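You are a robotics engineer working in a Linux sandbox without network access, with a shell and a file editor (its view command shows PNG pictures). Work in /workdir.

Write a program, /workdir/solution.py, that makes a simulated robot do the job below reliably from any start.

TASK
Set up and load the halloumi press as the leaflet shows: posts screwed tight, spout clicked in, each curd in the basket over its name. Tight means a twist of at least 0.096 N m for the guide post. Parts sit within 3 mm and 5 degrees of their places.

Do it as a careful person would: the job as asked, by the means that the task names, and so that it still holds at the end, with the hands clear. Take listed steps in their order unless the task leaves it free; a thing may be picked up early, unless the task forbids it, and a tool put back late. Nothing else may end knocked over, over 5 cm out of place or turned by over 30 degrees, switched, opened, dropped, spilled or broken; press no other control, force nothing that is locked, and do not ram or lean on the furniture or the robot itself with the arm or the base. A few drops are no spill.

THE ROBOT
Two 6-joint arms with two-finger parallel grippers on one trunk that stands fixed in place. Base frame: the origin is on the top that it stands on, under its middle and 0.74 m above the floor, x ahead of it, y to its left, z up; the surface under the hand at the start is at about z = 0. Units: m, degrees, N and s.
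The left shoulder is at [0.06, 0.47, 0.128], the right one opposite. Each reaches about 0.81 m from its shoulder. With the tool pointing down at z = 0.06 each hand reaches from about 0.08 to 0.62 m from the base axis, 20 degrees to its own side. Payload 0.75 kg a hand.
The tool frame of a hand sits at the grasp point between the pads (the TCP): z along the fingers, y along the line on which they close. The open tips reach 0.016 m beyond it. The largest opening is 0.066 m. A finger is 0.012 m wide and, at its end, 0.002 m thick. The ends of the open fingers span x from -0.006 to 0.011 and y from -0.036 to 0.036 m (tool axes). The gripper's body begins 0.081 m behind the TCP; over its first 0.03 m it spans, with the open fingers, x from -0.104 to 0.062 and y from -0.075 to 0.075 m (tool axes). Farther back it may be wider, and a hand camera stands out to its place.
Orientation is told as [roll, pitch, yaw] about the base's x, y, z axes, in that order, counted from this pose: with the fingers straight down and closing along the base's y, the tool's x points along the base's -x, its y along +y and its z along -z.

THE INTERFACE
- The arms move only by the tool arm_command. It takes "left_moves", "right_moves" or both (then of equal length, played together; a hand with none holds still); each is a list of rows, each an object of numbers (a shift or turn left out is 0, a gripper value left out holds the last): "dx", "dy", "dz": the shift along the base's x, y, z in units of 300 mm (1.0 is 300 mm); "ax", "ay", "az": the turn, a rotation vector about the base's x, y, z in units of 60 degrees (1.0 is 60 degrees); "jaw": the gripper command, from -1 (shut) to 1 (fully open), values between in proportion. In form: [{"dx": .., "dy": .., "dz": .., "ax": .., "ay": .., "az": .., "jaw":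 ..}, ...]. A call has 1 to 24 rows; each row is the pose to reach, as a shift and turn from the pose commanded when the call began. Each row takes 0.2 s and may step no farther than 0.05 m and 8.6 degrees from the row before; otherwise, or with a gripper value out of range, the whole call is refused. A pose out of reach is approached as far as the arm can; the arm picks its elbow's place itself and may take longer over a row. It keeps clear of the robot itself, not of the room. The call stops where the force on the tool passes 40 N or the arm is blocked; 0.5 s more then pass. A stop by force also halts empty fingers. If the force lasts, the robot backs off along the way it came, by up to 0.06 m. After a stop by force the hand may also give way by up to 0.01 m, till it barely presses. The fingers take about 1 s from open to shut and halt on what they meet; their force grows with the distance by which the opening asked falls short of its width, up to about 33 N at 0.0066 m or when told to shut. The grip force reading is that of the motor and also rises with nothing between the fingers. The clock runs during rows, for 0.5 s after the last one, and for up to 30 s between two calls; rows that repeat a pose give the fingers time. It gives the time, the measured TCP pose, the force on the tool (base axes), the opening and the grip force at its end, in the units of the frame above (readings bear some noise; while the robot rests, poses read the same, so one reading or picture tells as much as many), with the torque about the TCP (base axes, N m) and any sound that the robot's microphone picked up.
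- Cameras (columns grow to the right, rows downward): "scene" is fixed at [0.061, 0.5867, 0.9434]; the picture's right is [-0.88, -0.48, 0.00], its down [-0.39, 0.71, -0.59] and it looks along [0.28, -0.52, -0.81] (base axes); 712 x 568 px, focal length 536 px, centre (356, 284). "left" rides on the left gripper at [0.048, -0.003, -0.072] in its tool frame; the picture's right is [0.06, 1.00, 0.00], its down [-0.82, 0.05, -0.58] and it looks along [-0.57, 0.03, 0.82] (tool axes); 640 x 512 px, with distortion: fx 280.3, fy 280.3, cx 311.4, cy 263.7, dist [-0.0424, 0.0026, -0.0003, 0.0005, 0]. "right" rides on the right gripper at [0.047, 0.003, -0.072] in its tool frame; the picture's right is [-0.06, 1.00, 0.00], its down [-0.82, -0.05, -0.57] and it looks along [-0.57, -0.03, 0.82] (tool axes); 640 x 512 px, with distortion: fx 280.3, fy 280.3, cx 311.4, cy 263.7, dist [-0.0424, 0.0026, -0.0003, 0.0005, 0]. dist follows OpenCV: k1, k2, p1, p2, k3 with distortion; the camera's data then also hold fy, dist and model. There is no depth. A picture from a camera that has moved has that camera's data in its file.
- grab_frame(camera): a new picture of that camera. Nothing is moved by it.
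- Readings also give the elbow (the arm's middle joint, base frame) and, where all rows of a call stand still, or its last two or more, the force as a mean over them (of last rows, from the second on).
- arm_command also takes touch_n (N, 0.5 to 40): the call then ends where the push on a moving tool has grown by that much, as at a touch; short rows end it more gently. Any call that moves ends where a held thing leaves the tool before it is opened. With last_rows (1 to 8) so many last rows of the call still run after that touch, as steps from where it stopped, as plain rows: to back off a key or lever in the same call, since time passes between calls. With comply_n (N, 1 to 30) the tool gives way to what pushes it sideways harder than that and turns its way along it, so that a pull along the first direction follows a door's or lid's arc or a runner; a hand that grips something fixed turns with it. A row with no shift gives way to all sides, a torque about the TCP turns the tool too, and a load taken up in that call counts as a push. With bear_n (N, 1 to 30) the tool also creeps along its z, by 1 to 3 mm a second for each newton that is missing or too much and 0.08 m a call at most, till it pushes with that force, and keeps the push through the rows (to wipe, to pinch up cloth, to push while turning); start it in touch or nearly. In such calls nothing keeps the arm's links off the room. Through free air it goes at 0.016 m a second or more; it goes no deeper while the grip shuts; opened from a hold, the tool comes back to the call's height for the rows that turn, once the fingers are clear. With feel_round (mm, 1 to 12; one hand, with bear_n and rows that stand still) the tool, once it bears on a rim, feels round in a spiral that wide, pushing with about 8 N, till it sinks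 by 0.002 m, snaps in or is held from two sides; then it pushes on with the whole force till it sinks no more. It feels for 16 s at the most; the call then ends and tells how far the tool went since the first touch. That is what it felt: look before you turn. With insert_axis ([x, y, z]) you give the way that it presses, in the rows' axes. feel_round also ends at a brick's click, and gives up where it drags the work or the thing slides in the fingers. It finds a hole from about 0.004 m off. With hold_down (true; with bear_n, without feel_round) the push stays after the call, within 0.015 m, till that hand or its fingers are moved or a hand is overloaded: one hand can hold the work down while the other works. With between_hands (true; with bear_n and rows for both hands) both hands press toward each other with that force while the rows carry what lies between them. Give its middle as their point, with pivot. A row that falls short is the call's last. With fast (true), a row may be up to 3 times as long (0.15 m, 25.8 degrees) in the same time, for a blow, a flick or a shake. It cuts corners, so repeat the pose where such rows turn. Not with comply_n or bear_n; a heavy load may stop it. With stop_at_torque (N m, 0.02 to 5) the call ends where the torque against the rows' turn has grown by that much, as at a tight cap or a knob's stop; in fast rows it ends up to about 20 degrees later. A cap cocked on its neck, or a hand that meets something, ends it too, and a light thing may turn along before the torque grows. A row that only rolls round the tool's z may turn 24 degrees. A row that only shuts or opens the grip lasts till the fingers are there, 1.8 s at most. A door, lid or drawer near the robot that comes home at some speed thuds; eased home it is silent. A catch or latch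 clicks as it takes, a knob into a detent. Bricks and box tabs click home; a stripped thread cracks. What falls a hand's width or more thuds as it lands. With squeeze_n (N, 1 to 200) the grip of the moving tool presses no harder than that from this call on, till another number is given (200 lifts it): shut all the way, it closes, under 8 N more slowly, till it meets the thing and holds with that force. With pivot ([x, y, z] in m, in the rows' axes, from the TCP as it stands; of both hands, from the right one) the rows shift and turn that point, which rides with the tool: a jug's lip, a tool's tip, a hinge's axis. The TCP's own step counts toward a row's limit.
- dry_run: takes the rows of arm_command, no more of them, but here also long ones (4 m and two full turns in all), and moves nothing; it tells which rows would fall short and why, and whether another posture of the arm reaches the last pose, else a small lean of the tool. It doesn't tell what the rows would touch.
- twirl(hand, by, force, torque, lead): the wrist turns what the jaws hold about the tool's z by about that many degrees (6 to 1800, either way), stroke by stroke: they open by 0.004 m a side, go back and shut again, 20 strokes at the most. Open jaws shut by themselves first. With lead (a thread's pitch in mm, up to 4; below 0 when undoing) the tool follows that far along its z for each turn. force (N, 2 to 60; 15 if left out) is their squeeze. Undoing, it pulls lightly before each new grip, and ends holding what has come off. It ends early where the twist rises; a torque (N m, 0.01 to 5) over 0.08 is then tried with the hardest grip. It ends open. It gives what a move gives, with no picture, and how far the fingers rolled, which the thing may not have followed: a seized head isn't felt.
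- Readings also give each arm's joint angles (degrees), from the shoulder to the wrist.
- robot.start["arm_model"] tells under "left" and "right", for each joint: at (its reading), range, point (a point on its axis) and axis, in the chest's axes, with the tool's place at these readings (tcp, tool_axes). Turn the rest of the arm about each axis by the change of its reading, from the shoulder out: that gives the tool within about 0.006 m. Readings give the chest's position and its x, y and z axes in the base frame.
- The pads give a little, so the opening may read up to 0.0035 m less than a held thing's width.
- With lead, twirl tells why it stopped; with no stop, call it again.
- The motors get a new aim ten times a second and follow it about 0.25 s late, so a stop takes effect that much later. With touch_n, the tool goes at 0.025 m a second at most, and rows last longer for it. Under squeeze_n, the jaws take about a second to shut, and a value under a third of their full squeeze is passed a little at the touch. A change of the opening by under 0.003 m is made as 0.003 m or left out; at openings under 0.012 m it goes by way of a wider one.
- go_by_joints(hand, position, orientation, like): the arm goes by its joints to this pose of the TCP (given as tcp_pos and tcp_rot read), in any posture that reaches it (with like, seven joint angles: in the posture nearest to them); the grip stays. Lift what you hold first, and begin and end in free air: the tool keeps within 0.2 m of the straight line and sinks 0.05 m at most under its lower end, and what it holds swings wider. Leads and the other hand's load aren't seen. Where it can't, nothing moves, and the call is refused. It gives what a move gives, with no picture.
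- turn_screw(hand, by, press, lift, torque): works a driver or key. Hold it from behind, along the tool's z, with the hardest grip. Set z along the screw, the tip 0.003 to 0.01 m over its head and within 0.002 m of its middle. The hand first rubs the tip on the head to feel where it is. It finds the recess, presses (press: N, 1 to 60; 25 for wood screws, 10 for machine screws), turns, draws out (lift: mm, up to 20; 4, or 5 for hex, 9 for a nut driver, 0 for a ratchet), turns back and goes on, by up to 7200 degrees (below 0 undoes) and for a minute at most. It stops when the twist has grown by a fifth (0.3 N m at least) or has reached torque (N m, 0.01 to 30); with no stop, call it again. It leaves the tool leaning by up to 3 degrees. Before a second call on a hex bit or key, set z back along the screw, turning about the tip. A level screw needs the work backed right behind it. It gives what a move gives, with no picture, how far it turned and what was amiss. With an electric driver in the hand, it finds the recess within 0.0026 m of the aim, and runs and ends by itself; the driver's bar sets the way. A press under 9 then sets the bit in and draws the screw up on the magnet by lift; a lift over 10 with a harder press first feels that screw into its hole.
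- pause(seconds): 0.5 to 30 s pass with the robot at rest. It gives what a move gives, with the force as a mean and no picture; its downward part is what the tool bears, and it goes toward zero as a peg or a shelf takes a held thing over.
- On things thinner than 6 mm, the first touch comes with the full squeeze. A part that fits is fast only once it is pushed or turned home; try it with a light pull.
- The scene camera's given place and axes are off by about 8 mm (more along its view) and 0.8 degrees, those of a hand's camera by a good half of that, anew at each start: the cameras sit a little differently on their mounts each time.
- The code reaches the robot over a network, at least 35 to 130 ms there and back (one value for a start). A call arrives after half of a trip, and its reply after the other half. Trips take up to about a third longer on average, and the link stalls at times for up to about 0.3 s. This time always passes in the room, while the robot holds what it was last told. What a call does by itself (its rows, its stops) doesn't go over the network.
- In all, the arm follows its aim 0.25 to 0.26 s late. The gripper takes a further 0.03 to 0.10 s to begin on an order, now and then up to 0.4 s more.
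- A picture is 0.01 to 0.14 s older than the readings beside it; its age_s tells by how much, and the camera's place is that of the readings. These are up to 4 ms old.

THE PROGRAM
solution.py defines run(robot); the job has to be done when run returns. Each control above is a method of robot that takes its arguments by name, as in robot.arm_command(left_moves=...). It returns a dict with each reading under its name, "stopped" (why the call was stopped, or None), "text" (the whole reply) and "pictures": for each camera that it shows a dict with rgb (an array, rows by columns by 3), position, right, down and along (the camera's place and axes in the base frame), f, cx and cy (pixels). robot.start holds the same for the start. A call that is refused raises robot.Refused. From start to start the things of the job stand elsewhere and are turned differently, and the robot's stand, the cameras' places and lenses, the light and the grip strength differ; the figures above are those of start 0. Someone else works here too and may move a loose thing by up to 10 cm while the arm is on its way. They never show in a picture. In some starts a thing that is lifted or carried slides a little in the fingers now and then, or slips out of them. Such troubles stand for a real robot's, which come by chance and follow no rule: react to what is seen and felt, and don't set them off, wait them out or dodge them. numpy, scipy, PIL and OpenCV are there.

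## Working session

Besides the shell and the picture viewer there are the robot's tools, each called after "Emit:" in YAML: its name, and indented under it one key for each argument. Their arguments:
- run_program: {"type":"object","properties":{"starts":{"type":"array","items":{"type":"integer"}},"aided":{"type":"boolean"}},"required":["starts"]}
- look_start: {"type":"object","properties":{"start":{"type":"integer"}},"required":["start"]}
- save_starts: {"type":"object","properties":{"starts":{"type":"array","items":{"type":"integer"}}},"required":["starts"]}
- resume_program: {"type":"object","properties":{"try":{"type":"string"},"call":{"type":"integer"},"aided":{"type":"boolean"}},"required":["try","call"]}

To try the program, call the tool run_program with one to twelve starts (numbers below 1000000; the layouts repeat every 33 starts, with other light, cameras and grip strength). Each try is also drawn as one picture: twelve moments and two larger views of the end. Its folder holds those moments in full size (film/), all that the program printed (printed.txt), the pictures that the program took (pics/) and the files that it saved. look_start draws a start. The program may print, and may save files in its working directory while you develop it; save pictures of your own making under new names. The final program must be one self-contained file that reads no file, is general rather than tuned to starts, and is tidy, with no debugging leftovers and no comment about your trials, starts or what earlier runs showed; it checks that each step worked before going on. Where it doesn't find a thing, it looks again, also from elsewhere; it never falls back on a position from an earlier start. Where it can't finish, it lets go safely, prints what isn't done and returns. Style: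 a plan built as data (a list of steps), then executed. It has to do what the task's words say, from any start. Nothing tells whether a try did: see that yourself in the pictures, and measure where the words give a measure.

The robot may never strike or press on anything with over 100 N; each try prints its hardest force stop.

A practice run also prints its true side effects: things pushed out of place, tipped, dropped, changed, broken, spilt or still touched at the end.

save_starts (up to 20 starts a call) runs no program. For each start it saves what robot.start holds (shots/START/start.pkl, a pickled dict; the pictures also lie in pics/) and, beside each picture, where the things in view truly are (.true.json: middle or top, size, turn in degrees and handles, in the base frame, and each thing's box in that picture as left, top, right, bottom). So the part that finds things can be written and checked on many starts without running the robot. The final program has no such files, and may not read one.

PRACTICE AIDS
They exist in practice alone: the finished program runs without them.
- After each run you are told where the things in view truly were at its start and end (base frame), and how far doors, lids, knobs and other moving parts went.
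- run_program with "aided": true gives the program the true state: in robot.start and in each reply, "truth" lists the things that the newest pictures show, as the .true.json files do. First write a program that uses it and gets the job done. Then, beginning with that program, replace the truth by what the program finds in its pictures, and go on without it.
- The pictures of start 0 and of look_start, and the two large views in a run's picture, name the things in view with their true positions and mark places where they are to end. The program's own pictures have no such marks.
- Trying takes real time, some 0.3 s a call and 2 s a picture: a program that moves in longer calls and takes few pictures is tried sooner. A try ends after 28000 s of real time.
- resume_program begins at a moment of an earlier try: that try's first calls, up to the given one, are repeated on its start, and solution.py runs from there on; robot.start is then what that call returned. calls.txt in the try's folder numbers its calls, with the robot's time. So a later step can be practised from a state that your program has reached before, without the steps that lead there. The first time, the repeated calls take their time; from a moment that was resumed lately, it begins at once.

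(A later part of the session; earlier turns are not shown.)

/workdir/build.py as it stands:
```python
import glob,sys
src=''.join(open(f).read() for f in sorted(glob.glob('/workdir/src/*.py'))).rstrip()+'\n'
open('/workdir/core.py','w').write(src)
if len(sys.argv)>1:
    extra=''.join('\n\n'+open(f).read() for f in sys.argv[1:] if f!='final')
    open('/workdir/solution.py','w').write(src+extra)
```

```bash
cd /workdir && cat src/g_planning.py
```

```text
# ------------------------------------------------------------------- planning

@dataclass
class Hold:
    """A point of a thing that the pads close on, so far from the fingertips, with the tool headed one of these ways.
    The fingers come to it open by the gap beyond its width."""
    point: tuple
    width: float
    depth: float
    yaws: tuple = (0,)
    cost: float = 0.0
    gap: float = 22.0


@dataclass
class Handling:
    """Squeeze and weight are in newtons. The gates are the heights over its place, in millimetres, at which
    the thing has to be well aimed. It comes down at a slant along its own x, and looks alike in so many turns."""
    holds: list
    squeeze: float
    weight: float
    gates: tuple
    slack: float = 2.5
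    slant: float = 0.0
    symmetry: int = 24


ANY_YAW = tuple(range(0, 360, 15))
HANDLING = {
    "post": Handling([Hold((0, 0, 45), 18, 7), Hold((0, 0, 75), 18, 7, cost=0.5),
                      *[Hold((0, 0, z), 18, 5, cost=3, gap=12) for z in (32, 65, 100)]], 200, 1.0, (14,), 6.5, symmetry=48),
    "cup": Handling([Hold((0, 0, 41), 50, 12)], 10, 0.6, (10,)),
    "spout": Handling([Hold((12, 0, 13), 23.6, 5, (0, 180))], 200, 0.2, (23, 8), 2.8, 0.12, 1),
    "basket": Handling([Hold((0, 0, 32), 56, 12)], 12, 0.2, (9,)),
    "curd": Handling([Hold((0, 0, 42), 48, 7)], 5, 0.7, (38, 6)),
    "follower": Handling([Hold((0, 0, 23), 17.5, 9)], 20, 0.15, (5,)),
    "beam": Handling([*[Hold((0, y, 12), 36, 7, (90, 270), abs(y) / 30) for y in (-40, -20, 0, 20, 40)],
                      *[Hold((0, y, 38), 12, 14, ANY_YAW, 3) for y in (-PEG_Y, PEG_Y)]], 200, 1.2, (53,), symmetry=2),
    "weight": Handling([Hold((0, 0, 22), 50, 12)], 200, 4.0, (44,)),
}
FINGERTIP = np.array([2.5, 0, 16.5]) * MM
LIFT, HOVER, STANDOFF, CRUISING_HEIGHT = 25 * MM, 10 * MM, 58 * MM, 62 * MM
EASY_LOW = np.array([-100, -70, 62, -70, 40, -135]) * DEG
EASY_HIGH = np.array([100, 55, 150, 70, 105, 135]) * DEG
MARGINS = (2, 5, 10, 18, 30)
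FINGER_CROWDING = np.array([np.inf, 2, 0.8, 0.3, 0.1, 0])
BODY_CROWDING = np.array([np.inf, np.inf, 4, 1.2, 0.3, 0])
FOREARM = np.array([(0, 0, -45), (35, 0, -25), (-35, 0, -25), (0, 35, -25), (0, -35, -25)]) * MM
NO_CARGO = np.zeros((0, 3))
PARKED = (-15, 0.25, 0.3, 0, 0, 0)
COST_OF_A_LEG = 4
STROKE_STEP, STROKE_OPENING, STROKE_PINCH = 5, 38 * MM, np.array([0, 0, 7]) * MM


def stance(arm, inward, radius, height, tilt, sway, roll):
    """Joint angles of a pose that is given round the arm's own base, alike for both arms."""
    side = SIDE[arm.hand]
    outward = about_z(-side * inward * DEG)
    axes = outward @ about_x(side * sway * DEG) @ tool_axes(0, tilt * DEG) @ about_z(side * roll * DEG)
    return backward(arm.shoulder, pose(arm.shoulder * [1, 1, 0] + outward @ [radius, 0, height], axes))


def strain(q):
    """0 for an easy posture, more toward the joints' limits, and endless beyond them."""
    share = np.maximum((EASY_LOW - q) / (EASY_LOW - JOINT_LOW), (q - EASY_HIGH) / (JOINT_HIGH - EASY_HIGH)).clip(0)
    return np.where(share < 1, 3 * share ** 2, np.inf).sum(-1)


def standoff(T):
    return shifted(T, STANDOFF * unit(UP - T[..., :3, 2]))


def hand_points(opening):
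    """The skin of the fingers and that of the rest of the gripper, in the tool's axes."""
    fingers = np.vstack([shape.skin + [0, side * opening / 2, 0] for side, shape in FINGERS.items()])
    blade = fingers[:, 2] > -40 * MM
    return fingers[blade], np.vstack([fingers[~blade][::3], GRIPPER_BODY.skin])


class Relief:
    """Height maps of all that stands on the table, each widened by one of the margins."""
    CORNER, SIZE = np.array([-0.15, -1.0]), np.array([1050, 2000])

    def __init__(self, things):
        skin = np.vstack([FIXTURES.skin, *[apply(thing.pose, thing.shape.skin) for thing in things]])
        heights = np.zeros(self.SIZE, np.int16)
        np.maximum.at(heights.reshape(-1), self.cells(skin), np.rint(skin[:, 2] / MM).astype(np.int16))
        heights[int((TABLE_TOP[1, 0] - self.CORNER[0]) / MM):] = 2000
        self.layers = []
        for margin, step in zip(MARGINS, np.diff([0, *MARGINS])):
            heights = cv2.dilate(heights, cv2.getStructuringElement(cv2.MORPH_ELLIPSE, (2 * step + 1,) * 2))
            self.layers.append(heights.reshape(-1) + margin // 2)

    def cells(self, points):
        x, y = [((points[..., i] - self.CORNER[i]) / MM).astype(int).clip(0, self.SIZE[i] - 1) for i in (0, 1)]
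        return x * self.SIZE[1] + y

    def room(self, points):
        """How many of the margins each set of points keeps."""
        cells, heights = self.cells(points), points[..., 2] / MM
        row, column = np.nonzero(heights < self.layers[-1][cells])
        kept = sum(heights[row, column] >= layer[cells[row, column]] for layer in self.layers)
        room = np.full(len(points), len(MARGINS))
        np.minimum.at(room, row, kept)
        return room

    def crowding(self, arm, q, opening, cargo=NO_CARGO):
        """The cost of how near each posture brings the arm and its cargo to anything."""
        T, joints, _ = forward(arm.shoulder, q)
        fingers, body = hand_points(opening)
        forearm = np.linspace(joints[:, 2], joints[:, 4], 12, axis=1)[:, :, None] + FOREARM
        body = np.concatenate([apply(T, body), forearm.reshape(len(q), -1, 3)], 1)
        return FINGER_CROWDING[self.room(apply(T, np.vstack([fingers, cargo])))] + BODY_CROWDING[self.room(body)]

    def add_crowding(self, costs, arm, q, opening):
        """Adds to the costs that are finite the crowding of their postures."""
        finite = np.flatnonzero(np.isfinite(costs))
        for batch in np.split(finite, range(100, len(finite), 100)) if len(finite) else ():
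            costs[batch] += self.crowding(arm, q[batch], opening)


@dataclass
class Grasp:
    """The tool's pose in the thing's frame, and the point of the tool at which the pads touch."""
    tool: np.ndarray
    pinch: np.ndarray
    width: float
    opening: float
    cost: float = 0.0


@functools.cache
def grasps_of(kind):
    """For each of the kind's holds, the grasps in which only the pads touch it."""
    skin, groups = cKDTree(SHAPES[kind].skin), []
    for hold in HANDLING[kind].holds:
        pinch, grasps = FINGERTIP - hold.depth * MM * UP, []
        for yaw, tilt in itertools.product(hold.yaws, range(-132, 133, 6) if kind == "post" else range(-32, 57, 8)):
            tool = pose(np.array(hold.point) * MM, tool_axes(yaw * DEG, tilt * DEG)) @ pose(-pinch)
            grasp = Grasp(tool, pinch, hold.width * MM, min((hold.width + hold.gap) * MM, WIDEST), hold.cost)
            gaps = [skin.query(apply(tool, points), distance_upper_bound=0.01)[0].min()
                    for points in hand_points(grasp.opening)]
            if gaps[0] > 2 * MM and gaps[1] > 7 * MM:
                grasps.append(grasp)
        groups.append(grasps)
    return [grasps for grasps in groups if grasps]


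def grasp_costs(arm, kind, T, relief, rise):
    """For each grasp of a thing at T: its cost, and the turn about the thing's own axis that it is best made with."""
    count, costs = HANDLING[kind].symmetry, []
    spins = pose(rotation=about_z(np.arange(count) * 2 * np.pi / count))
    for grasps in grasps_of(kind):
        tools = (T @ spins @ np.array([grasp.tool for grasp in grasps])[:, None]).reshape(-1, 4, 4)
        q = backward(arm.shoulder, np.stack([tools, shifted(tools, rise * UP), standoff(tools)]))
        cost = strain(q).max(0) + (lean(-tools) / (40 * DEG)) ** 2 + (tools[:, 2, 1] / 0.25) ** 2 + grasps[0].cost / 2
        cost[(np.ptp(q, axis=0).max(1) > 60 * DEG) | (cost > 15)] = np.inf
        relief.add_crowding(cost, arm, q[0], grasps[0].opening)
        costs.append(cost.reshape(len(grasps), count))
    costs = np.vstack(costs)
    return costs.min(1), spins[costs.argmin(1)]


@dataclass
class Leg:
    """One carry: the arm takes the thing with this grasp and sets it down at the target."""
    arm: Arm
    grasp: Grasp
    target: np.ndarray
    final: bool
    cost: float


def free_spots(kind, relief, most=36):
    """Poses at which a thing may be set down on the way, with the most room round it."""
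    rests = [pose(rotation=about_z(yaw)) @ LOOKS[kind].rest for yaw in yaws_of(45 if len(LOOKS[kind].yaws) > 1 else 360)]
    rests = [shifted(rest, -apply(rest, SHAPES[kind].centre) * [1, 1, 0]) for rest in rests] + [pose()] * (kind == "post")
    grid = np.stack(np.meshgrid(np.arange(0.06, 0.7, 0.015), np.arange(-0.5, 0.5, 0.015), [0.0]), -1).reshape(-1, 3)
    awkward = np.abs(grid[:, 1]) + 0.5 * np.abs(grid[:, 0] - 0.2)
    spots = []
    for rest in rests:
        outline = apply(rest, SHAPES[kind].skin[::1 + len(SHAPES[kind].skin) // 200]) * [1, 1, 0]
        cost = BODY_CROWDING[relief.room(grid[:, None] + outline + 15 * MM * UP)] + 4 * awkward
        cost[relief.room(grid[:, None] + outline + 4 * MM * UP) < 2] = np.inf
        for _ in range(max(most // len(rests), 8)):
            if np.isfinite(cost.min()):
                spots.append(shifted(rest, grid[cost.argmin()]))
                cost[norm(grid - grid[cost.argmin()]) < 0.06] = np.inf
    return spots


def first_leg(arms, thing, goal, relief, spots=()):
    """The first carry of the cheapest way to the goal, straight or over some of the spots."""
    kind, poses = thing.kind, [goal, thing.pose, *spots]
    grasps = [(arm, grasp) for arm in arms for group in grasps_of(kind) for grasp in group]
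    rises = [HANDLING[kind].gates[0] * MM + HOVER] + [LIFT] * (len(poses) - 1)
    costs, spins = zip(*[map(np.concatenate, zip(*[grasp_costs(arm, kind, T, relief, rise) for arm in arms]))
                         for T, rise in zip(poses, rises)])
    legs = np.array([cost + np.array(costs) for cost in costs])
    total, towards = sparse.csgraph.dijkstra(legs.min(2) + COST_OF_A_LEG, indices=0, return_predecessors=True)
    if not np.isfinite(total[1]):
        return Leg(None, None, None, False, np.inf)
    stop = towards[1]
    best = legs[1, stop].argmin()
    arm, grasp = grasps[best]
    return Leg(arm, replace(grasp, tool=spins[1][best] @ grasp.tool),
               poses[stop] @ spins[stop][best] @ inverse(spins[1][best]), stop == 0, total[1])


def best_stroke(arms, axis, relief):
    """The arm, the tool's poses round the upright post and their pinch, for the best clockwise stroke."""
    options, steps = [], len(yaws_of(STROKE_STEP))
    spins = pose(rotation=about_z(-yaws_of(STROKE_STEP)))
    for arm, height, tilt in itertools.product(arms, (60, 85, 105), range(-60, 61, 10)):
        stroke = spins @ pose(height * MM * UP, tool_axes(0, tilt * DEG)) @ pose(-STROKE_PINCH)
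        q = backward(arm.shoulder, axis @ stroke)
        cost = strain(q) + (tilt / 50) ** 2 + abs(height - 85) / 100
        cost += 0.2 * strain(backward(arm.shoulder, standoff(axis @ stroke)))
        cost[np.abs(q - np.roll(q, 1, 0)).max(1) > 3 * STROKE_STEP * DEG] = np.inf
        relief.add_crowding(cost, arm, q, STROKE_OPENING)
        for sweep in (40, 60, 80, 100, 120, 160, 200, 240):
            windows = (np.arange(steps)[:, None] + np.arange(sweep // STROKE_STEP + 1)) % steps
            worst = cost[windows].max(1)
            options.append((worst.min() + 400 / sweep, arm, stroke[windows[worst.argmin()]]))
    cost, arm, stroke = min(options, key=lambda option: option[0])
    if not np.isfinite(cost):
        raise Trouble("no hand can turn the post")
    return arm, stroke


def route(arm, goal, relief, cargo=NO_CARGO):
    """Stretches of joint angles that lead from the arm's posture to the goal, clear of everything."""
    stops, parked = [arm.q, goal], stance(arm, *PARKED)
    for q in stops[:2]:
        raised = shifted(arm.tool_at(q), np.outer([0.04, 0.09, 0.15, 0.23], UP))
        raised = np.r_[raised, [standoff(arm.tool_at(q))]]
        stops += [*backward(arm.shoulder, raised, min(q[2], 45 * DEG)), np.r_[q[0], parked[1:5], q[5]]]
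    stops = stops[:2] + [np.clip(q, JOINT_LOW, JOINT_HIGH) for q in stops[2:]]
    lengths = np.abs((np.array(stops)[:, None] - stops) * [1, 1, 1, 0.5, 0.5, 0.3]).max(2)
    costs, paths = lengths + 0.15, {}
    while True:
        total, towards = sparse.csgraph.dijkstra(costs, indices=1, return_predecessors=True)
        if not np.isfinite(total[0]):
            raise Trouble(f"the {arm.hand} arm has no clear way")
        chain = [0]
        while chain[-1] != 1:
            chain.append(towards[chain[-1]])
        links = list(zip(chain, chain[1:]))
        if all(link in paths for link in links):
            return [paths[link] for link in links]
        for a, b in set(links) - set(paths):
            paths[a, b] = np.linspace(stops[a], stops[b], 4 + int(lengths[a, b] / (1.2 * DEG)))
            paths[b, a] = paths[a, b][::-1]
            tools = arm.tool_at(paths[a, b])
            low = apply(tools[1:], np.vstack([FINGERTIP, cargo]))[..., 2].min(1) < CRUISING_HEIGHT
            costs[a, b] += 20 * norm(np.diff(tools[:, :2, 3], axis=0)) @ low
            costs[a, b] = costs[b, a] = costs[a, b] + relief.crowding(arm, paths[a, b][1:-1], arm.opening, cargo).sum()


def viewpoints(arms, points, relief, count, distance, facing=UP):
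    """Arms and postures from which the points are seen, from that side and in several directions."""
    rng, middle, options = np.random.default_rng(0), points.mean(0), []
    for arm in arms if count else ():
        yaw, tilt, roll, down, aside, reach = rng.uniform([-180, 0, -180, 2, -25, 0.8], [180, 70, 180, 20, 25, 1.4], (4000, 6)).T
        axes = tool_axes(yaw * DEG, tilt * DEG) @ about_z(roll * DEG)
        sight = axes @ about_y(-down * DEG) @ about_x(aside * DEG) @ UP
        eyes = middle - sight * distance * reach[:, None]
        q = backward(arm.shoulder, pose(eyes - axes @ arm.mount[:3, 3], axes))
        cost = strain(q) + 2 * reach + 0.5 / (-sight @ facing).clip(1e-3) ** 2 + (aside / 30) ** 2
        best = cost.argsort()[:300]
        q, sight, eyes, cost = q[best], sight[best], eyes[best], cost[best]
        rays = points + (eyes[:, None] - points) * np.linspace(0.08, 1, 40)[:, None, None, None]
        cost += 10 * (rays[..., 2] / MM < relief.layers[0][relief.cells(rays)]).any(0).mean(1)
        relief.add_crowding(cost, arm, q, WIDEST)
        options += zip(cost, [arm] * len(q), q, sight)
    chosen = []
    for _ in range(count):
        def cost_of(option):
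            return option[0] + sum(4 * max(0, 1 - norm(option[3] - other[3]) / 0.6) for other in chosen)
        chosen.append(min(options, key=cost_of))
    return sorted([(arm, q) for cost, arm, q, _ in chosen if np.isfinite(cost)], key=lambda option: option[0].hand)
```

```bash
cd /workdir && cat src/h_workshop.py
```

```text
# -------------------------------------------------------------------- looking

SURVEY = [(-15, 0.26, 0.28, -8, 0, 25), (-15, 0.40, 0.26, 8, -20, -20), (0, 0.47, 0.24, 10, 0, 0),
          (20, 0.46, 0.25, 8, 18, 25), (17, 0.37, 0.27, 0, 0, -60), (17, 0.24, 0.32, 0, 22, 0),
          (45, 0.25, 0.28, -12, 0, -25), (49, 0.38, 0.29, 12, -22, 15), (45, 0.52, 0.28, 24, 0, -15),
          (70, 0.47, 0.26, 10, 15, 0), (75, 0.38, 0.25, -5, 0, 60), (85, 0.27, 0.29, -5, -18, 0)]
SCENERY = ("board", "leaflet", "slate")
PATCHES = np.array([(x, y, 0) for x in (0.15, 0.4, 0.65) for y in (-0.5, -0.25, 0, 0.25, 0.5)])
PATCH = np.array([(x, y, 0.03) for x in (-0.1, 0, 0.1) for y in (-0.1, 0, 0.1)])


class Table:
    """The two arms, and what their cameras have shown of the things on the table."""

    def __init__(self, robot):
        self.arms, self.things, self.names = [Arm(robot, hand) for hand in HANDS], [], {}

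    def all_of(self, kind):
        return [thing for thing in self.things if thing.kind == kind]

    def others(self, thing):
        return [other for other in self.things if other is not thing and not other.lost]

    def relief(self, without=None):
        return Relief([thing for thing in self.things if thing is not without])

    @property
    def board(self):
        return self.all_of("board")[0]

    def park(self, arm):
        if np.abs(arm.q - stance(arm, *PARKED)).max() > 8 * DEG:
            for path in route(arm, stance(arm, *PARKED), self.relief()):
                arm.follow(path)

    def travel(self, arm, goal, thing=None):
        """Parks the other arm and takes this one, with the thing that it holds, to these joint angles."""
        self.park(self.arms[arm is self.arms[0]])
        held = inverse(arm.tool) @ thing.pose if thing else None
        cargo = apply(held, thing.shape.skin[::3]) if thing else NO_CARGO
        try:
            for path in route(arm, goal, self.relief(thing), cargo):
                arm.follow(path)
        finally:
            if thing:
                thing.pose = arm.tool @ held

    def look_at(self, points, count, distance, facing=UP):
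        views = []
        for arm, q in viewpoints(self.arms, points, self.relief(), count, distance, facing):
            self.travel(arm, q)
            if arm.jaw < WIDEST:
                arm.grip(WIDEST)
            views.append(arm.look())
        return views

    def survey(self):
        """Looks over the whole table, calibrates the arms by those pictures and finds all the things."""
        views = []
        for arm in self.arms:
            arm.follow(np.linspace(arm.q, stance(arm, *PARKED)))
        for arm in self.arms:
            for place in SURVEY:
                arm.follow(np.linspace(arm.q, stance(arm, *place)))
                views.append(arm.look())
            arm.follow(np.linspace(arm.q, stance(arm, *PARKED)))
        if calibrate(self.arms, views) > 0.6:
            raise Trouble("the pictures of the table don't agree with each other")
        for arm in self.arms:
            learn_table_tint(arm, [view for view in views if view.arm is arm])
        self.things = find_things(views, dict.fromkeys(SCENERY, 1), [])
        if not self.all_of("board") or not self.all_of("leaflet"):
            raise Trouble("the board or the leaflet isn't seen")
        self.things += find_things(views, {kind: LOOKS[kind].count for kind in HANDLING}, self.things)
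        for kind in HANDLING:
            missing = LOOKS[kind].count - len(self.all_of(kind))
            self.things += [Thing(kind, self.board.pose, lost=True) for _ in range(missing)]

    def read_names(self):
        """Reads the names on the board's front by the colour of their letters."""
        for count, pair in itertools.product((1, 3), (RING_Y[:2], RING_Y[2:])):
            patches = {y: name_patch(self.board, y) for y in pair if y not in self.names}
            if patches:
                points = np.vstack([patch[::12, ::20].reshape(-1, 3) for patch in patches.values()])
                for view in self.look_at(points, count, 0.16, -self.board.pose[:3, 0]):
                    for y, patch in patches.items():
                        seen = patch[::6, ::6].reshape(-1, 3) - self.board.pose[:3, 0] * MM
                        bodies = [(thing.shape, thing.pose) for thing in self.others(None)]
                        if view.shows(patch)[1].all() and view.hidden(seen, bodies).mean() < 0.15:
                            redness = redness_of_ink(patch, view)
                            self.names[y] = "chilli" if redness > 0.25 else "mint" if redness < -0.2 else "plain"
        if len(self.names) < len(RING_Y):
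            raise Trouble("the names can't all be read")

    def find_again(self, thing):
        """Looks for a lost thing round its last place, and then all over the table."""
        last = thing.centre * [1, 1, 0]
        for middle in [last, *PATCHES[norm(PATCHES - last).argsort()]]:
            views = self.look_at(middle + PATCH, 4, 0.24)
            area = (middle[:2] + [[-0.2], [0.2]]).clip(*TABLE_TOP)
            for found in find_things(views, {thing.kind: 1}, self.others(thing), area):
                thing.pose, thing.flavour, thing.lost, thing.placed = found.pose, found.flavour, False, False
                return
        raise Trouble(f"a {thing.kind} isn't found")

    def refit(self, thing, views, **play):
        """Fits the thing anew within that play, if the pictures bear it out. Tells whether they do."""
        others = self.others(thing)
        spread = spread_of(**play, axes=about_z(heading(thing.pose)), pivot=thing.pose[:3, :3] @ thing.shape.centre)
        steps = [(5 if len(play) > 3 else 9) * (size > 0) for size in norm(spread.T)]
        T, found = best_fit(thing.shape, thing.pose, views, lattice(spread, steps), spread / 3, others)
        if merit_of(Thing(thing.kind, T), found, views, others) < 0.4:
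            return False
        thing.pose = T
        return True

    def shift_board(self, shift):
        for thing in self.things:
            if thing is self.board or thing.placed:
                thing.pose = shift @ thing.pose

    def follow_board(self, views, play=3, yaw=0):
        """Corrects the board's pose, and that of all that is on it, by these pictures. Gives the shift."""
        board = self.board
        pivot = (np.mean([view.tool[:3, 3] for view in views], 0) - board.pose[:3, 3]) * [1, 1, 0]
        twists = lattice(spread_of(play, play, yaw=yaw), (8 + play, 8 + play, 1, 1, 1, 1 + 6 * yaw))
        spread = spread_of(1, 1, 0.15, yaw=0.15 * len(views), pivot=pivot)
        T, found = best_fit(board.shape, board.pose, views, twists, spread, self.others(board))
        shift = T @ inverse(board.pose) if found > 0.3 else np.eye(4)
        self.shift_board(shift)
        return shift

    def locate_board(self):
        """Looks at the board from end to end, for it may have been pushed. Gives the pictures."""
        views = []
        for y in (STUD_Y, -STUD_Y):
            points = np.array([(x, y * share, DECK + 5) for x in (FRONT, -FRONT) for share in (0, 0.5, 1.1)]) * MM
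            views += self.look_at(apply(self.board.pose, points), 1, 0.2)
        self.follow_board(views, 19, 5)
        self.follow_board(views, 3, 1)
        return views


# ------------------------------------------------------------------- handling

DODGES = np.array([(0, 0, 0), (0, 0, 0), (0, 1, 0), (0, -1, 0), (1.5, 0, 0), (-1.5, 0, 0)]) * MM
TIGHT = 0.096
MOST_TURNING = 9 * 360
HARDEST_PRESS = 50
PLACE_SHIFT, PLACE_TURN = 2.3 * MM, 4 * DEG
ATTEMPTS = 5


class Workshop(Table):
    """What the hands do with the things."""

    def __init__(self, robot):
        super().__init__(robot)
        self.parts, self.carried = {}, None

    def fit_in_hand(self, arm, thing, grasp, view):
        """Finds how the thing lies in the fingers."""
        tool, others = arm.tool, self.others(thing)
        frame = dict(axes=tool[:3, :3], pivot=apply(tool, grasp.pinch) - thing.pose[:3, 3])
        twists = lattice(spread_of(x=4, z=4, pitch=10, **frame), (9, 1, 9, 1, 11, 1))
        T, found = best_fit(thing.shape, thing.pose, [view], twists, spread_of(1, 0.4, 1, 0.6, 1.5, 0.6, **frame), others)
        if found < 0.3 or not arm.holding:
            raise Trouble(f"the {thing.kind} isn't seen in the fingers")
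        thing.pose = T

    def sight(self, arm, thing):
        """Checks from where the hand is that the thing is still there, and corrects its pose."""
        thing.lost = not self.refit(thing, [arm.look()], x=4, y=4, yaw=4 * (len(LOOKS[thing.kind].yaws) > 1))
        if thing.lost:
            raise Trouble(f"the {thing.kind} isn't where it was")

    def take(self, thing, leg):
        arm, grasp, handling = leg.arm, leg.grasp, HANDLING[thing.kind]
        self.travel(arm, backward(arm.shoulder, standoff(thing.pose @ grasp.tool)))
        arm.grip(grasp.opening)
        self.sight(arm, thing)
        T = thing.pose @ grasp.tool
        near = nudged(T, 0.42 * twist_between(T, standoff(T)))
        arm.glide(near, 0.5)
        arm.settle(near, grasp.pinch)
        self.sight(arm, thing)
        T = thing.pose @ grasp.tool
        arm.glide(shifted(T, 1.5 * MM * UP), 0.25)
        arm.settle(T, grasp.pinch, MM)
        arm.grip(0, handling.squeeze)
        if not -5 * MM < arm.opening - grasp.width < 2 * MM:
            arm.grip(grasp.opening)
            thing.lost = True
            raise Trouble(f"the fingers didn't close on the {thing.kind}")
        held = inverse(arm.tool) @ thing.pose
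        held[1, 3] -= apply(held @ grasp.tool, grasp.pinch)[1]
        arm.load = handling.weight
        on_board = thing.pose[2, 3] > 50 * MM or norm((thing.centre - leg.target[:3, 3])[:2]) < 10 * MM
        arm.glide(shifted(arm.tool, max(LIFT, on_board * (handling.gates[0] * MM + HOVER)) * UP), 0.3)
        thing.pose = arm.tool @ held
        self.fit_in_hand(arm, thing, grasp, arm.look())

    def lower(self, arm, seat, way, foot, end, arc):
        """Lowers the tool in small steps till it is so far above the seat, or is held up. Gives its height."""
        height = aim = -arm.miss(seat, foot)[2]
        while height > end + 0.7 * MM:
            aim = max(aim - 4 * MM, end) if aim > end else aim - 2 * MM
            arm.inch(shifted(seat, aim * way), foot, arc, free=False)
            before, height = height, -arm.miss(seat, foot)[2]
            if height - aim > (4.5 if before - height < 0.8 * MM else 8) * MM:
                break
        return height

    def aim(self, thing, leg):
        """Looks at the held thing and the board. Gives the tool's pose with the thing at its target."""
        view = leg.arm.look()
        self.fit_in_hand(leg.arm, thing, leg.grasp, view)
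        if leg.final:
            leg.target = self.follow_board([view]) @ leg.target
        return leg.target @ inverse(thing.pose) @ leg.arm.tool

    def bring(self, thing, leg):
        """Carries the thing to its target and lowers it there."""
        arm, handling = leg.arm, HANDLING[thing.kind]
        gates, arc = np.array(handling.gates if leg.final else [5]) * MM, min(1.2 * DEG, 1.2 * MM / thing.shape.radius)
        way = UP + handling.slant * leg.target[:3, 0]
        hover = shifted(leg.target, (gates[0] + HOVER) * way) @ inverse(thing.pose) @ arm.tool
        self.travel(arm, backward(arm.shoulder, hover), thing)
        for gate, end in zip(gates, [*gates[1:], 0]):
            for aside in DODGES:
                seat = self.aim(thing, leg)
                held = inverse(seat) @ leg.target
                seat, foot = shifted(seat, leg.target[:3, :3] @ aside), held[:3, 3]
                arm.settle(shifted(seat, gate * way), foot, 0.6 * MM, arc)
                down = self.lower(arm, seat, way, foot, end, arc) < end + handling.slack * MM
                if not down:
                    arm.glide(shifted(seat, (gate + 2 * MM) * way), 0.2)
                thing.pose = arm.tool @ held
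                if down:
                    break
            else:
                raise Trouble(f"the {thing.kind} doesn't go down into its place")

    def let_go(self, arm, opening):
        arm.load = 0.0
        arm.send([arm.reading + arm.sag(arm.reading)] * 2)
        arm.grip(opening)
        arm.glide(standoff(arm.tool), 0.3)

    def click(self, arm):
        if not arm.press(HARDEST_PRESS):
            raise Trouble("the spout doesn't click in")

    def screw(self, post):
        """Turns the post on its stud, stroke by stroke, till it keeps resisting with more than the twist that is asked.
        The first stroke is made with open fingers, to learn how much of the reading is the joints' friction."""
        arm, stroke = best_stroke(self.arms, pose(post.pose[:3, 3]), self.relief(post))
        self.travel(arm, backward(arm.shoulder, standoff(shifted(stroke[0], post.pose[:3, 3]))))
        arm.grip(STROKE_OPENING)
        twists = []
        while np.sum(np.subtract(twists[1:][-2:], twists[:1]) > TIGHT) < 5 if twists[1:] else True:
            if len(twists) * len(stroke) * STROKE_STEP > MOST_TURNING:
                raise Trouble("the post doesn't get tight")
            before = post.pose
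            if not self.refit(post, [arm.look()], x=6, y=6, z=1.5):
                raise Trouble("the post isn't seen on its stud")
            moved, post.pose = post.pose, before
            self.shift_board(pose((moved - before)[:3, 3] * [1, 1, 0]))
            post.pose = moved
            tools = shifted(stroke, post.pose[:3, 3])
            path = backward(arm.shoulder, tools)
            arm.settle(tools[0], STROKE_PINCH)
            if twists:
                arm.grip(0)
            twists.append([])
            for stretch in np.array_split(path[1:], 4):
                arm.drive(stretch, relax=False)
                twists[-1].append(arm.twist)
            arm.grip(STROKE_OPENING)
            arm.follow(path[::-1])
        arm.glide(standoff(arm.tool), 0.3)

    def is_in_place(self, thing, step):
        miss = inverse(step.place(self.board)) @ thing.pose
        turned = lean(miss) if HANDLING[thing.kind].symmetry > 2 else max(lean(miss), np.arcsin(abs(miss[1, 0])))
        return norm(miss[:3, 3]) < PLACE_SHIFT and turned < PLACE_TURN

    def check(self, thing, step, views):
        """Checks by sight that the thing sits in its place; in doubt, from more sides."""
        for more in (0, 2):
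            views = views + self.look_at(apply(step.place(self.board), thing.shape.skin[::40]), more, 0.15)
            self.follow_board(views)
            thing.pose = step.place(self.board)
            seen = self.refit(thing, views, x=3, y=3, z=3, roll=4, pitch=4)
            if seen and self.is_in_place(thing, step):
                return
        if not step.fastening:
            thing.placed, thing.lost = False, not seen
        raise Trouble(f"the {thing.kind} doesn't sit in its place")

    def plan_leg(self, thing, goal):
        relief = self.relief(thing)
        leg = first_leg(self.arms, thing, goal, relief)
        return leg if leg.cost < 3 * COST_OF_A_LEG else first_leg(self.arms, thing, goal, relief, free_spots(thing.kind, relief))

    def choose(self, step):
        """The loose thing that suits the step and is the easiest to bring."""
        for thing in self.things:
            if thing.lost:
                self.find_again(thing)
        flavour = self.names[step.seat[1]] if step.kind == "curd" else ""
        loose = [thing for thing in self.all_of(step.kind) if not thing.placed and thing.flavour == flavour]
        if not loose:
            raise Trouble(f"no {flavour} {step.kind} is left")
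        goal = step.place(self.board)
        return min(loose, key=lambda thing: (first_leg(self.arms, thing, goal, self.relief(thing)).cost,
                                             abs(thing.centre[1])))

    def place(self, step):
        """Takes a part to the step's place, by way of other spots where no one grasp serves. Gives it and the arm."""
        thing = self.choose(step)
        for _ in range(4):
            leg = self.plan_leg(thing, step.place(self.board))
            if leg.arm is None:
                break
            self.carried = thing, replace(leg, target=thing.pose, final=False)
            self.take(thing, leg)
            self.bring(thing, leg)
            if leg.final and step.fastening == "click":
                self.click(leg.arm)
            self.carried, thing.placed = None, leg.final
            self.let_go(leg.arm, leg.grasp.opening)
            if leg.final:
                return thing, leg.arm
        raise Trouble(f"no hand can bring the {thing.kind} to its place")

    def fit(self, step):
        """Places the step's part unless it is there already, fastens it and checks it."""
        views = []
        if step not in self.parts or not self.parts[step].placed:
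            self.parts[step], arm = self.place(step)
            views = [arm.look()]
        if step.fastening == "screw":
            self.screw(self.parts[step])
            views = []
        self.check(self.parts[step], step, views or self.locate_board())

    def recover(self):
        """After trouble: sets down what is held where it was taken, and draws the hand back."""
        if self.carried:
            (thing, leg), self.carried = self.carried, None
            if leg.arm.holding:
                self.bring(thing, leg)
            elif leg.arm.jaw == 0:
                thing.pose, thing.lost = pose(leg.arm.tool[:3, 3] * [1, 1, 0]), True
            self.let_go(leg.arm, leg.grasp.opening)


# ------------------------------------------------------------------- the plan

@dataclass(frozen=True)
class Step:
    """A part, its seat and heading on the board, in millimetres and degrees, and how it is made fast there."""
    kind: str
    seat: tuple
    yaw: float = 0.0
    fastening: str = ""

    def place(self, board):
        return board.pose @ pose(np.array(self.seat) * MM, about_z(self.yaw * DEG))


CURD_SEAT = DECK + BASKET_FLOOR
FOLLOWER_SEAT = CURD_SEAT + CURD_HEIGHT
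BEAM_SEAT = FOLLOWER_SEAT + FOLLOWER_HEIGHT
PLAN = [
    *[Step("post", (0, y, DECK), fastening="screw") for y in (STUD_Y, -STUD_Y)],
    Step("cup", CUP_SEAT),
    Step("spout", CRADLE_SEAT, 180, "click"),
    *[Step("basket", (0, y, DECK)) for y in RING_Y],
    *[Step("curd", (0, y, CURD_SEAT)) for y in RING_Y],
    *[Step("follower", (0, y, FOLLOWER_SEAT)) for y in RING_Y],
    Step("beam", (0, 0, BEAM_SEAT)),
    *[Step("weight", (0, y, BEAM_SEAT + BEAM_TOP)) for y in (PEG_Y, -PEG_Y)],
]
```

```bash
cd /workdir && cat x_dev.py x_e1.py t_kin.py t_dbg.py dv.py; ls; ls runs | tail -30
```

```text
# ---- dev harness
import pickle, os, re, time, copy, traceback
np.set_printoptions(precision=1,suppress=True,linewidth=190)
START=int(re.search(r'start(\d+)',os.getcwd()).group(1)) if 'start' in os.getcwd() else -1
RUN=os.path.basename(os.getcwd())
S6=np.repeat([1e3,1/DEG],3)
class Counted:
    def __init__(s,robot,n=0): s.__dict__.update(r=robot,n=n,start=robot.start,Refused=robot.Refused)
    def __getattr__(s,k):
        f=getattr(s.r,k)
        def g(*a,**kw):
            s.__dict__['n']+=1; return f(*a,**kw)
        return g
ROBOT=None
def say(*a):
    with open('log.txt','a') as f: print('[%d]'%ROBOT.n,*a,file=f)
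def shout(*a): say(*a); print('[%d]'%ROBOT.n,*a,flush=True)
def save(shop,label=''):
    os.makedirs('/workdir/state',exist_ok=True)
    d=dict(arms=[{k:v for k,v in a.__dict__.items() if k not in('robot','reply')} for a in shop.arms],things=[dict(t.__dict__) for t in shop.things],extra=dict(names=shop.names,carried=None),parts={PLAN.index(k):shop.things.index(v) for k,v in shop.parts.items()})
    pickle.dump(d,open(f'/workdir/state/{RUN}_{ROBOT.n}.pkl','wb')); say('SAVED',label)
def restore(robot,run,n):
    global ROBOT
    ROBOT=Counted(robot,n); d=pickle.load(open(f'/workdir/state/{run}_{n}.pkl','rb'))
    shop=Workshop.__new__(Workshop); shop.arms=[]; shop.__dict__.update(d['extra'])
    for s in d['arms']:
        a=Arm.__new__(Arm); a.__dict__.update(s); a.robot=ROBOT; a.read(robot.start); shop.arms.append(a)
    shop.things=[Thing(**t) for t in d['things']]; shop.parts={PLAN[k]:shop.things[v] for k,v in d['parts'].items()}
    return shop
def fresh(robot):
    global ROBOT
    ROBOT=Counted(robot); return Workshop(ROBOT)
def overlay(v,items,name,others=()):
    P=[v.project(apply(T,s.points[v.outline(s,T,others)])) for s,T in items]
    A=np.vstack(P) if sum(map(len,P)) else np.array([[320,256.]])
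    half=int(np.clip(np.ptp(A,axis=0).max()/2+35,90,256)); c=(A.min(0)+A.max(0))/2
    x0=int(np.clip(c[0]-half,0,640-2*half)); y0=int(np.clip(c[1]-half,0,512-2*half)); scale=260/half
    im=cv2.resize(v.rgb[y0:y0+2*half,x0:x0+2*half,::-1],(520,520),interpolation=cv2.INTER_CUBIC)
    for p in P:
        for u in (p-[x0,y0]+.5)*scale-.5: cv2.circle(im,(int(round(u[0]*8)),int(round(u[1]*8))),5,(255,255,0),-1,cv2.LINE_AA,3)
    os.makedirs('ov',exist_ok=True); cv2.imwrite(f'ov/{name}.jpg',cv2.rotate(im,cv2.ROTATE_180))
QUIET=[True]
_best=best_fit
def best_fit(shape,T,views,twists,spread,others):
    U,found=_best(shape,T,views,twists,spread,others)
    kind=[k for k,s in SHAPES.items() if s is shape][0]; caller=traceback.extract_stack()[-2].name
    d=twist_between(T,U); A=views[0].tool[:3,:3] if caller=='fit_in_hand' else np.eye(3)
    say('   ',caller,kind,'found %.2f'%found,'moved',np.r_[(apply(U,shape.centre)-apply(T,shape.centre))@A,d[3:]@A]*S6)
    overlay(views[-1],[(shape,U)],'%04d_%s_%s'%(ROBOT.n,kind,caller),others)
    return U,found
def state(a): return 'w %.1f f %.1f F %s M %s'%(a.opening*1e3,a.reply[a.hand+'_finger_force'],np.array(a.reply[a.hand+'_wrist_force']),a.reply[a.hand+'_moment'])
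_send=Arm.send
def send(a,c,**o):
    _send(a,c,**o); txt=a.reply['text']
    for line in txt.split('\n'):
        if line.strip() and not re.match('time:|(left|right)(_| joints allow)|chest |stops so far',line): say('   !!',line[:200])
Arm.send=send
_grip=Arm.grip
def grip(a,o,*s,**k):
    _grip(a,o,*s,**k)
    if o==0: say('    grip',state(a))
Arm.grip=grip
_settle=Arm.settle
def settle(a,T,tip=(0,0,0),*r,**k):
    m0=a.miss(T,tip); n=ROBOT.n; _settle(a,T,tip,*r,**k); say('    settle',m0[:3]*1e3,'->',a.miss(T,tip)*S6,'in',ROBOT.n-n)
Arm.settle=settle
_lower=Workshop.lower
def lower(s,a,T,way,foot,end,arc):
    n=ROBOT.n; TRACE.clear(); g=_lower(s,a,T,way,foot,end,arc); say('    lower to %.0f: %.1f'%(end*1e3,g*1e3),'lateral',np.array(TRACE)[:,:2].ravel()*1e3 if TRACE else '','z',np.array(TRACE)[:,2]*1e3 if TRACE else '','rot',a.miss(T,foot)[3:]/DEG,state(a)); return g
TRACE=[]; _inch=Arm.inch
def inch(a,T,tip,arc,free=True): _inch(a,T,tip,arc,free); TRACE.append(a.miss(T,tip))
Arm.inch=inch
Workshop.lower=lower
def describe(t,leg): say(t.kind,t.flavour,t.centre*1e3,leg.arm.hand,'tilt %.0f/%.0f'%(lean(-t.pose@leg.grasp.tool)/DEG,lean(-leg.target@leg.grasp.tool)/DEG),'pinch',apply(leg.grasp.tool,leg.grasp.pinch)*1e3,'cost %.1f'%leg.cost,'->',leg.target[:3,3]*1e3,'final' if leg.final else '')
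def truth(a,*names):
    r=ROBOT.grab_frame(camera=a.hand); tr=r.get('truth',[])
    if isinstance(tr,dict): tr=tr.get('things',tr)
    for t in tr:
        if any(n in t['name'] for n in names): say('    TRUTH',{k:v for k,v in t.items() if k!='box'})
def dump(arms,views,name,**more):
    A={a.hand:{k:v for k,v in a.__dict__.items() if k not in('robot','reply')} for a in arms}
    V=[{**v.__dict__,'arm':v.arm.hand,'colour':None,'rgb':cv2.imencode('.png',v.rgb)[1]} for v in views]
    pickle.dump(dict(arms=A,views=V,**more),open(name,'wb'))
SURVEYED=[]
_calibrate=calibrate
def calibrate(arms,views):
    e=_calibrate(arms,views); say('calibrated %.2f'%e); dump(arms,views,'survey.pkl'); return e

_take=Workshop.take
def take(s,t,leg): describe(t,leg); _take(s,t,leg)
Workshop.take=take
_drive=Arm.drive
def drive(a,T,free=True,relax=True):
    _drive(a,T,free,relax)
    if not relax: say('    stroke Mz %.2f'%a.twist,'w %.1f'%(a.opening*1e3),'off',a.miss(a.tool_at(T[-1]),STROKE_PINCH)[:3]*1e3)
    elif a.load<0: say('    press',a.load,a.miss(a.tool_at(T[-1]),STROKE_PINCH)*S6,state(a))
Arm.drive=drive
_merit=merit_of
def merit_of(t,found,views,others):
    m=_merit(t,found,views,others)
    if traceback.extract_stack()[-2].name=='refit': say('      merit %.2f'%m)
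    return m
_inplace=Workshop.is_in_place
def inplace(s,t,step):
    r=_inplace(s,t,step); say('    place',t.kind,twist_between(np.eye(4),inverse(step.place(s.board))@t.pose)*S6,r); return r
Workshop.is_in_place=inplace
_follow=Table.follow_board
def follow_board(s,*v):
    r=_follow(s,*v); say('      board at',s.board.pose[:3,3]*1e3,'%.2f'%(heading(s.board.pose)/DEG)); return r
Table.follow_board=follow_board
def work(shop,steps):
    for i in steps:
        step=PLAN[i]; say('=== STEP',i,step,'friction',*[np.round(a.friction/DEG,2).tolist() for a in shop.arms]); shop.at=i; save(shop)
        for attempt in range(3):
            try:
                shop.fit(step); break
            except Trouble as e:
                shout('TROUBLE step',i,step.kind,e)
                try: shop.recover()
                except Trouble as e: shout('  RECOVERY FAILED',e); return
        else: return
    for a in shop.arms: shop.park(a)
    shout('DONE')
def run(robot):
    shop=fresh(robot); shop.survey(); shop.read_names(); say(shop.names,[(t.flavour,t.lost) for t in shop.all_of('curd')])
    work(shop,range(len(PLAN)))
# offline kinematic dry run of the whole plan: perfect moves, perfect sight
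from dv import *
import sys, traceback
class R: pass
def send(a,c,**o):
    c=np.array(c); a.calls[0]+=1
    assert len(c)<=23,len(c)
    a.command=c[-1]; a.reply={'stopped':None,'text':'snap',a.hand+'_moment':[0,0,0.3*(a.jaw==0)]}
def drive(a,t,free=True,relax=True):
    send(a,list(t)+[t[-1]]*4*relax); a.reading=t[-1]-a.offsets
    if not within_limits(t,5.5*DEG): LOG.append('LIMIT %s'%np.round(t[np.argmax(strain(t))]/DEG))
def grip(a,o,s=200): a.jaw=min(o,WIDEST); a.opening=a.jaw if o>0 else (SHOP.carried[1].grasp.width if SHOP.carried else .017)
Arm.send,Arm.drive,Arm.grip,Arm.look=send,drive,grip,lambda a:None
Table.refit=lambda s,t,v,**k:True
Table.follow_board=lambda s,*a:np.eye(4)
Workshop.fit_in_hand=lambda *a:None
_take=Workshop.take
def take(s,t,leg):
    LOG.append('%s%d/%d(%.0f)'%(leg.arm.hand[0].upper(),lean(-t.pose@leg.grasp.tool)/DEG+.5,lean(-leg.target@leg.grasp.tool)/DEG+.5,leg.cost)+('' if leg.final else '>[%.2f %.2f]>'%tuple(leg.target[:2,3]))); _take(s,t,leg)
Workshop.take=take
_bs=best_stroke
def bs(*a):
    arm,S=_bs(*a); LOG.append('screw%s%d/%d'%(arm.hand[0].upper(),lean(-S[0])/DEG+.5,5*len(S)-5)); return arm,S
core.best_stroke=bs
K={'plain curd':'plain','mint curd':'mint','chilli curd':'chilli'}
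def setup(st):
    A,V=load(st); del V
    s=Workshop.__new__(Workshop); s.arms=list(A.values()); s.parts={}; s.carried=None
    s.names=dict(zip(RING_Y,('plain','mint','plain','chilli'))); calls=[0]
    for a in s.arms: a.calls=calls; a.friction=FRICTION; a.load=0; a.jaw=a.opening=WIDEST; a.reading=stance(a,*PARKED)-a.offsets
    s.things=[Thing(k,T) for k,T in pickle.load(open(f'v/things{st}.pkl','rb'))]
    TR=[t for t in truth(st) if t['name'] in K]; left=['plain','plain','mint','chilli']
    for t in s.all_of('curd'):
        for x in TR:
            if norm(np.array(x['centre'])[:2]-t.centre[:2])<.02 and not t.flavour: t.flavour=K[x['name']]; left.remove(t.flavour)
    for t in s.all_of('curd'):
        if not t.flavour: t.flavour=left.pop()
    return s
if __name__=='__main__':
  for st in map(int,sys.argv[1:]):
    SHOP=s=setup(st); t0=time.time(); out=[]; LOG=[]
    for step in PLAN:
        LOG.clear()
        try: s.fit(step)
        except Trouble as e:
            LOG.append('FAIL<%s @%s>'%(e,'/'.join(f.name for f in traceback.extract_tb(e.__traceback__)[2:5])))
            t=s.carried[0] if s.carried else s.parts.get(step) or s.choose(step)
            t.pose=step.place(s.board); t.placed=True; s.carried=None
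            for a in s.arms: a.reading=stance(a,*PARKED)-a.offsets; a.jaw=a.opening=WIDEST
        txt=step.kind[:4]+':'+''.join(LOG)
        if 'FAIL' in txt or 'LIMIT' in txt or step.kind in('post','beam','spout') or any('(%d)'%c in txt for c in range(13,99)): out.append(txt)
    print(st,'%.0fs'%(time.time()-t0),s.arms[0].calls,*out,flush=True)
import t_kin
from t_kin import *
s=t_kin.SHOP=setup(3); t_kin.LOG=[]
_route=core.route
def route(arm,goal,relief,cargo=NO_CARGO):
    try: return _route(arm,goal,relief,cargo)
    except Trouble:
        for q in (arm.q,goal):
            T=arm.tool_at(q); f,b=hand_points(arm.opening)
            print(np.degrees(q),T[:3,3],relief.room(apply(T,f)[None]),relief.room(apply(T,b)[None]),relief.room(apply(T,cargo)[None]),relief.crowding(arm,q[None],arm.opening,cargo))
        raise
core.route=route
s.fit(PLAN[0]); s.fit(PLAN[1])
import pickle, types, json, glob, time
from core import *
import core
np.set_printoptions(precision=2,suppress=True,linewidth=170)
def unpack(D):
    arms={}
    for h,d in D['arms'].items():
        a=Arm.__new__(Arm); a.__dict__.update(d); arms[h]=a
    views=[]
    for d in D['views']:
        v=View.__new__(View); v.__dict__.update(d); v.arm=arms[d['arm']]; v.rgb=cv2.imdecode(d['rgb'],1)
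        v.colour=cv2.GaussianBlur(v.rgb.astype(np.float32),(0,0),0.6)@OPPONENT.T; v.locate(); views.append(v)
    return arms,views
def load(s):
    f=sorted(glob.glob(f'/workdir/runs/*_start{s}/survey.pkl'))[-1]
    return unpack(pickle.load(open(f,'rb')))
def truth(s):
    out={}
    for f in glob.glob(f'/workdir/shots/{s%33}/pics/*.true.json'):
        d=json.load(open(f))
        for t in (d if isinstance(d,list) else d.get('things',d)):
            p=t['centre']; out[(t['name'],tuple(np.round(p,2)))]=t
    return list(out.values())
def overlay(v,items,scale=3,half=None,others=(),flip=True,centre=None):
    P=[v.project(apply(T,s.points[v.outline(s,T,others)])) for s,T in items]
    A=np.vstack(P) if sum(map(len,P)) else np.array([[320,256.]])
    if half is None: x0,y0,w,h=0,0,640,512
    else:
        c=(A.min(0)+A.max(0))/2 if centre is None else centre; x0=int(np.clip(c[0]-half,0,640-2*half)); y0=int(np.clip(c[1]-half,0,512-2*half)); w=h=2*half
    im=cv2.resize(v.rgb[y0:y0+h,x0:x0+w,::-1],None,fx=scale,fy=scale,interpolation=cv2.INTER_CUBIC)
    for p in P:
        for u in (p-[x0,y0]+.5)*scale-.5: cv2.circle(im,(int(round(u[0]*8)),int(round(u[1]*8))),7 if scale>1.4 else 3,(255,255,0),-1,cv2.LINE_AA,3)
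    return cv2.rotate(im,cv2.ROTATE_180) if flip else im
from mont import mont
def state(run,n):
    d=pickle.load(open(f'/workdir/state/{run}_{n}.pkl','rb')); arms=[]
    for s in d['arms']:
        a=Arm.__new__(Arm); a.__dict__.update(s); arms.append(a)
    return arms,[Thing(**t) for t in d['things']]
def pic_view(arms,f,opening=0.066):
    j=json.load(open(f.replace('.png','.json'))); a=arms[0 if 'left' in f.split('/')[-1] else 1]
    j['rgb']=np.ascontiguousarray(cv2.imread(f)[:,:,::-1]); a.opening=opening
    return View(a,j,camera_pose(j))
__pycache__
an1.py
an10.py
an2.py
an3.py
an4.py
an5.py
an6.py
an7.py
an8.py
an9.py
build.py
core.py
devlib.py
dims.py
dv.py
geo.py
kin.py
m1.py
m2.py
m3.py
m4.py
m5.py
mont.py
pics
runs
sfm.py
shots
solution.py
src
src_bak1
start0
state
t_cal.py
t_col.py
t_dbg.py
t_det.py
t_det2.py
t_fail.py
t_grip.py
t_kin.py
t_leaf.py
t_mos.py
t_names.py
t_plan.py
t_show.py
t_stroke.py
t_stud.py
t_wall.py
v
x_dev.py
x_e1.py
x_ident.py
x_ident2.py
x_servo.py
x_simple.py
x_survey.py
014_start28
014_start3
014_start32
014_start5
014_start7
014_start9
015_start0
016_start0
017_start0
018_start0
019_start0
020_start0
021_start0
022_start0
023_start0
024_start0
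025_start10
025_start12
025_start13
025_start15
025_start16
025_start18
025_start19
025_start4
025_start6
025_start8
026_start0
026_start1
026_start21
026_start3
```

```bash
cd /workdir && python3 build.py x_dev.py x_e1.py && python3 t_dbg.py 2>&1 | head -20
```

```text
[  5.16  46.77  53.38  11.19  69.92 131.  ] [ 0.64 -0.38  0.05] [5] [5] [0] [inf]
[ 75.84  41.46  64.83 -12.22  81.24 -56.49] [0.22 0.01 0.04] [5] [5] [4] [0.1]
Traceback (most recent call last):
  File "/workdir/t_dbg.py", line 13, in <module>
    s.fit(PLAN[0]); s.fit(PLAN[1])
                    ~~~~~^^^^^^^^^
  File "/workdir/core.py", line 1604, in fit
    self.parts[step], arm = self.place(step)
                            ~~~~~~~~~~^^^^^^
  File "/workdir/core.py", line 1591, in place
    self.bring(thing, leg)
    ~~~~~~~~~~^^^^^^^^^^^^
  File "/workdir/core.py", line 1491, in bring
    self.travel(arm, backward(arm.shoulder, hover), thing)
    ~~~~~~~~~~~^^^^^^^^^^^^^^^^^^^^^^^^^^^^^^^^^^^^^^^^^^^
  File "/workdir/core.py", line 1305, in travel
    for path in route(arm, goal, self.relief(thing), cargo):
                ~~~~~^^^^^^^^^^^^^^^^^^^^^^^^^^^^^^^^^^^^^^
  File "/workdir/t_dbg.py", line 6, in route
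    try: return _route(arm,goal,relief,cargo)
```

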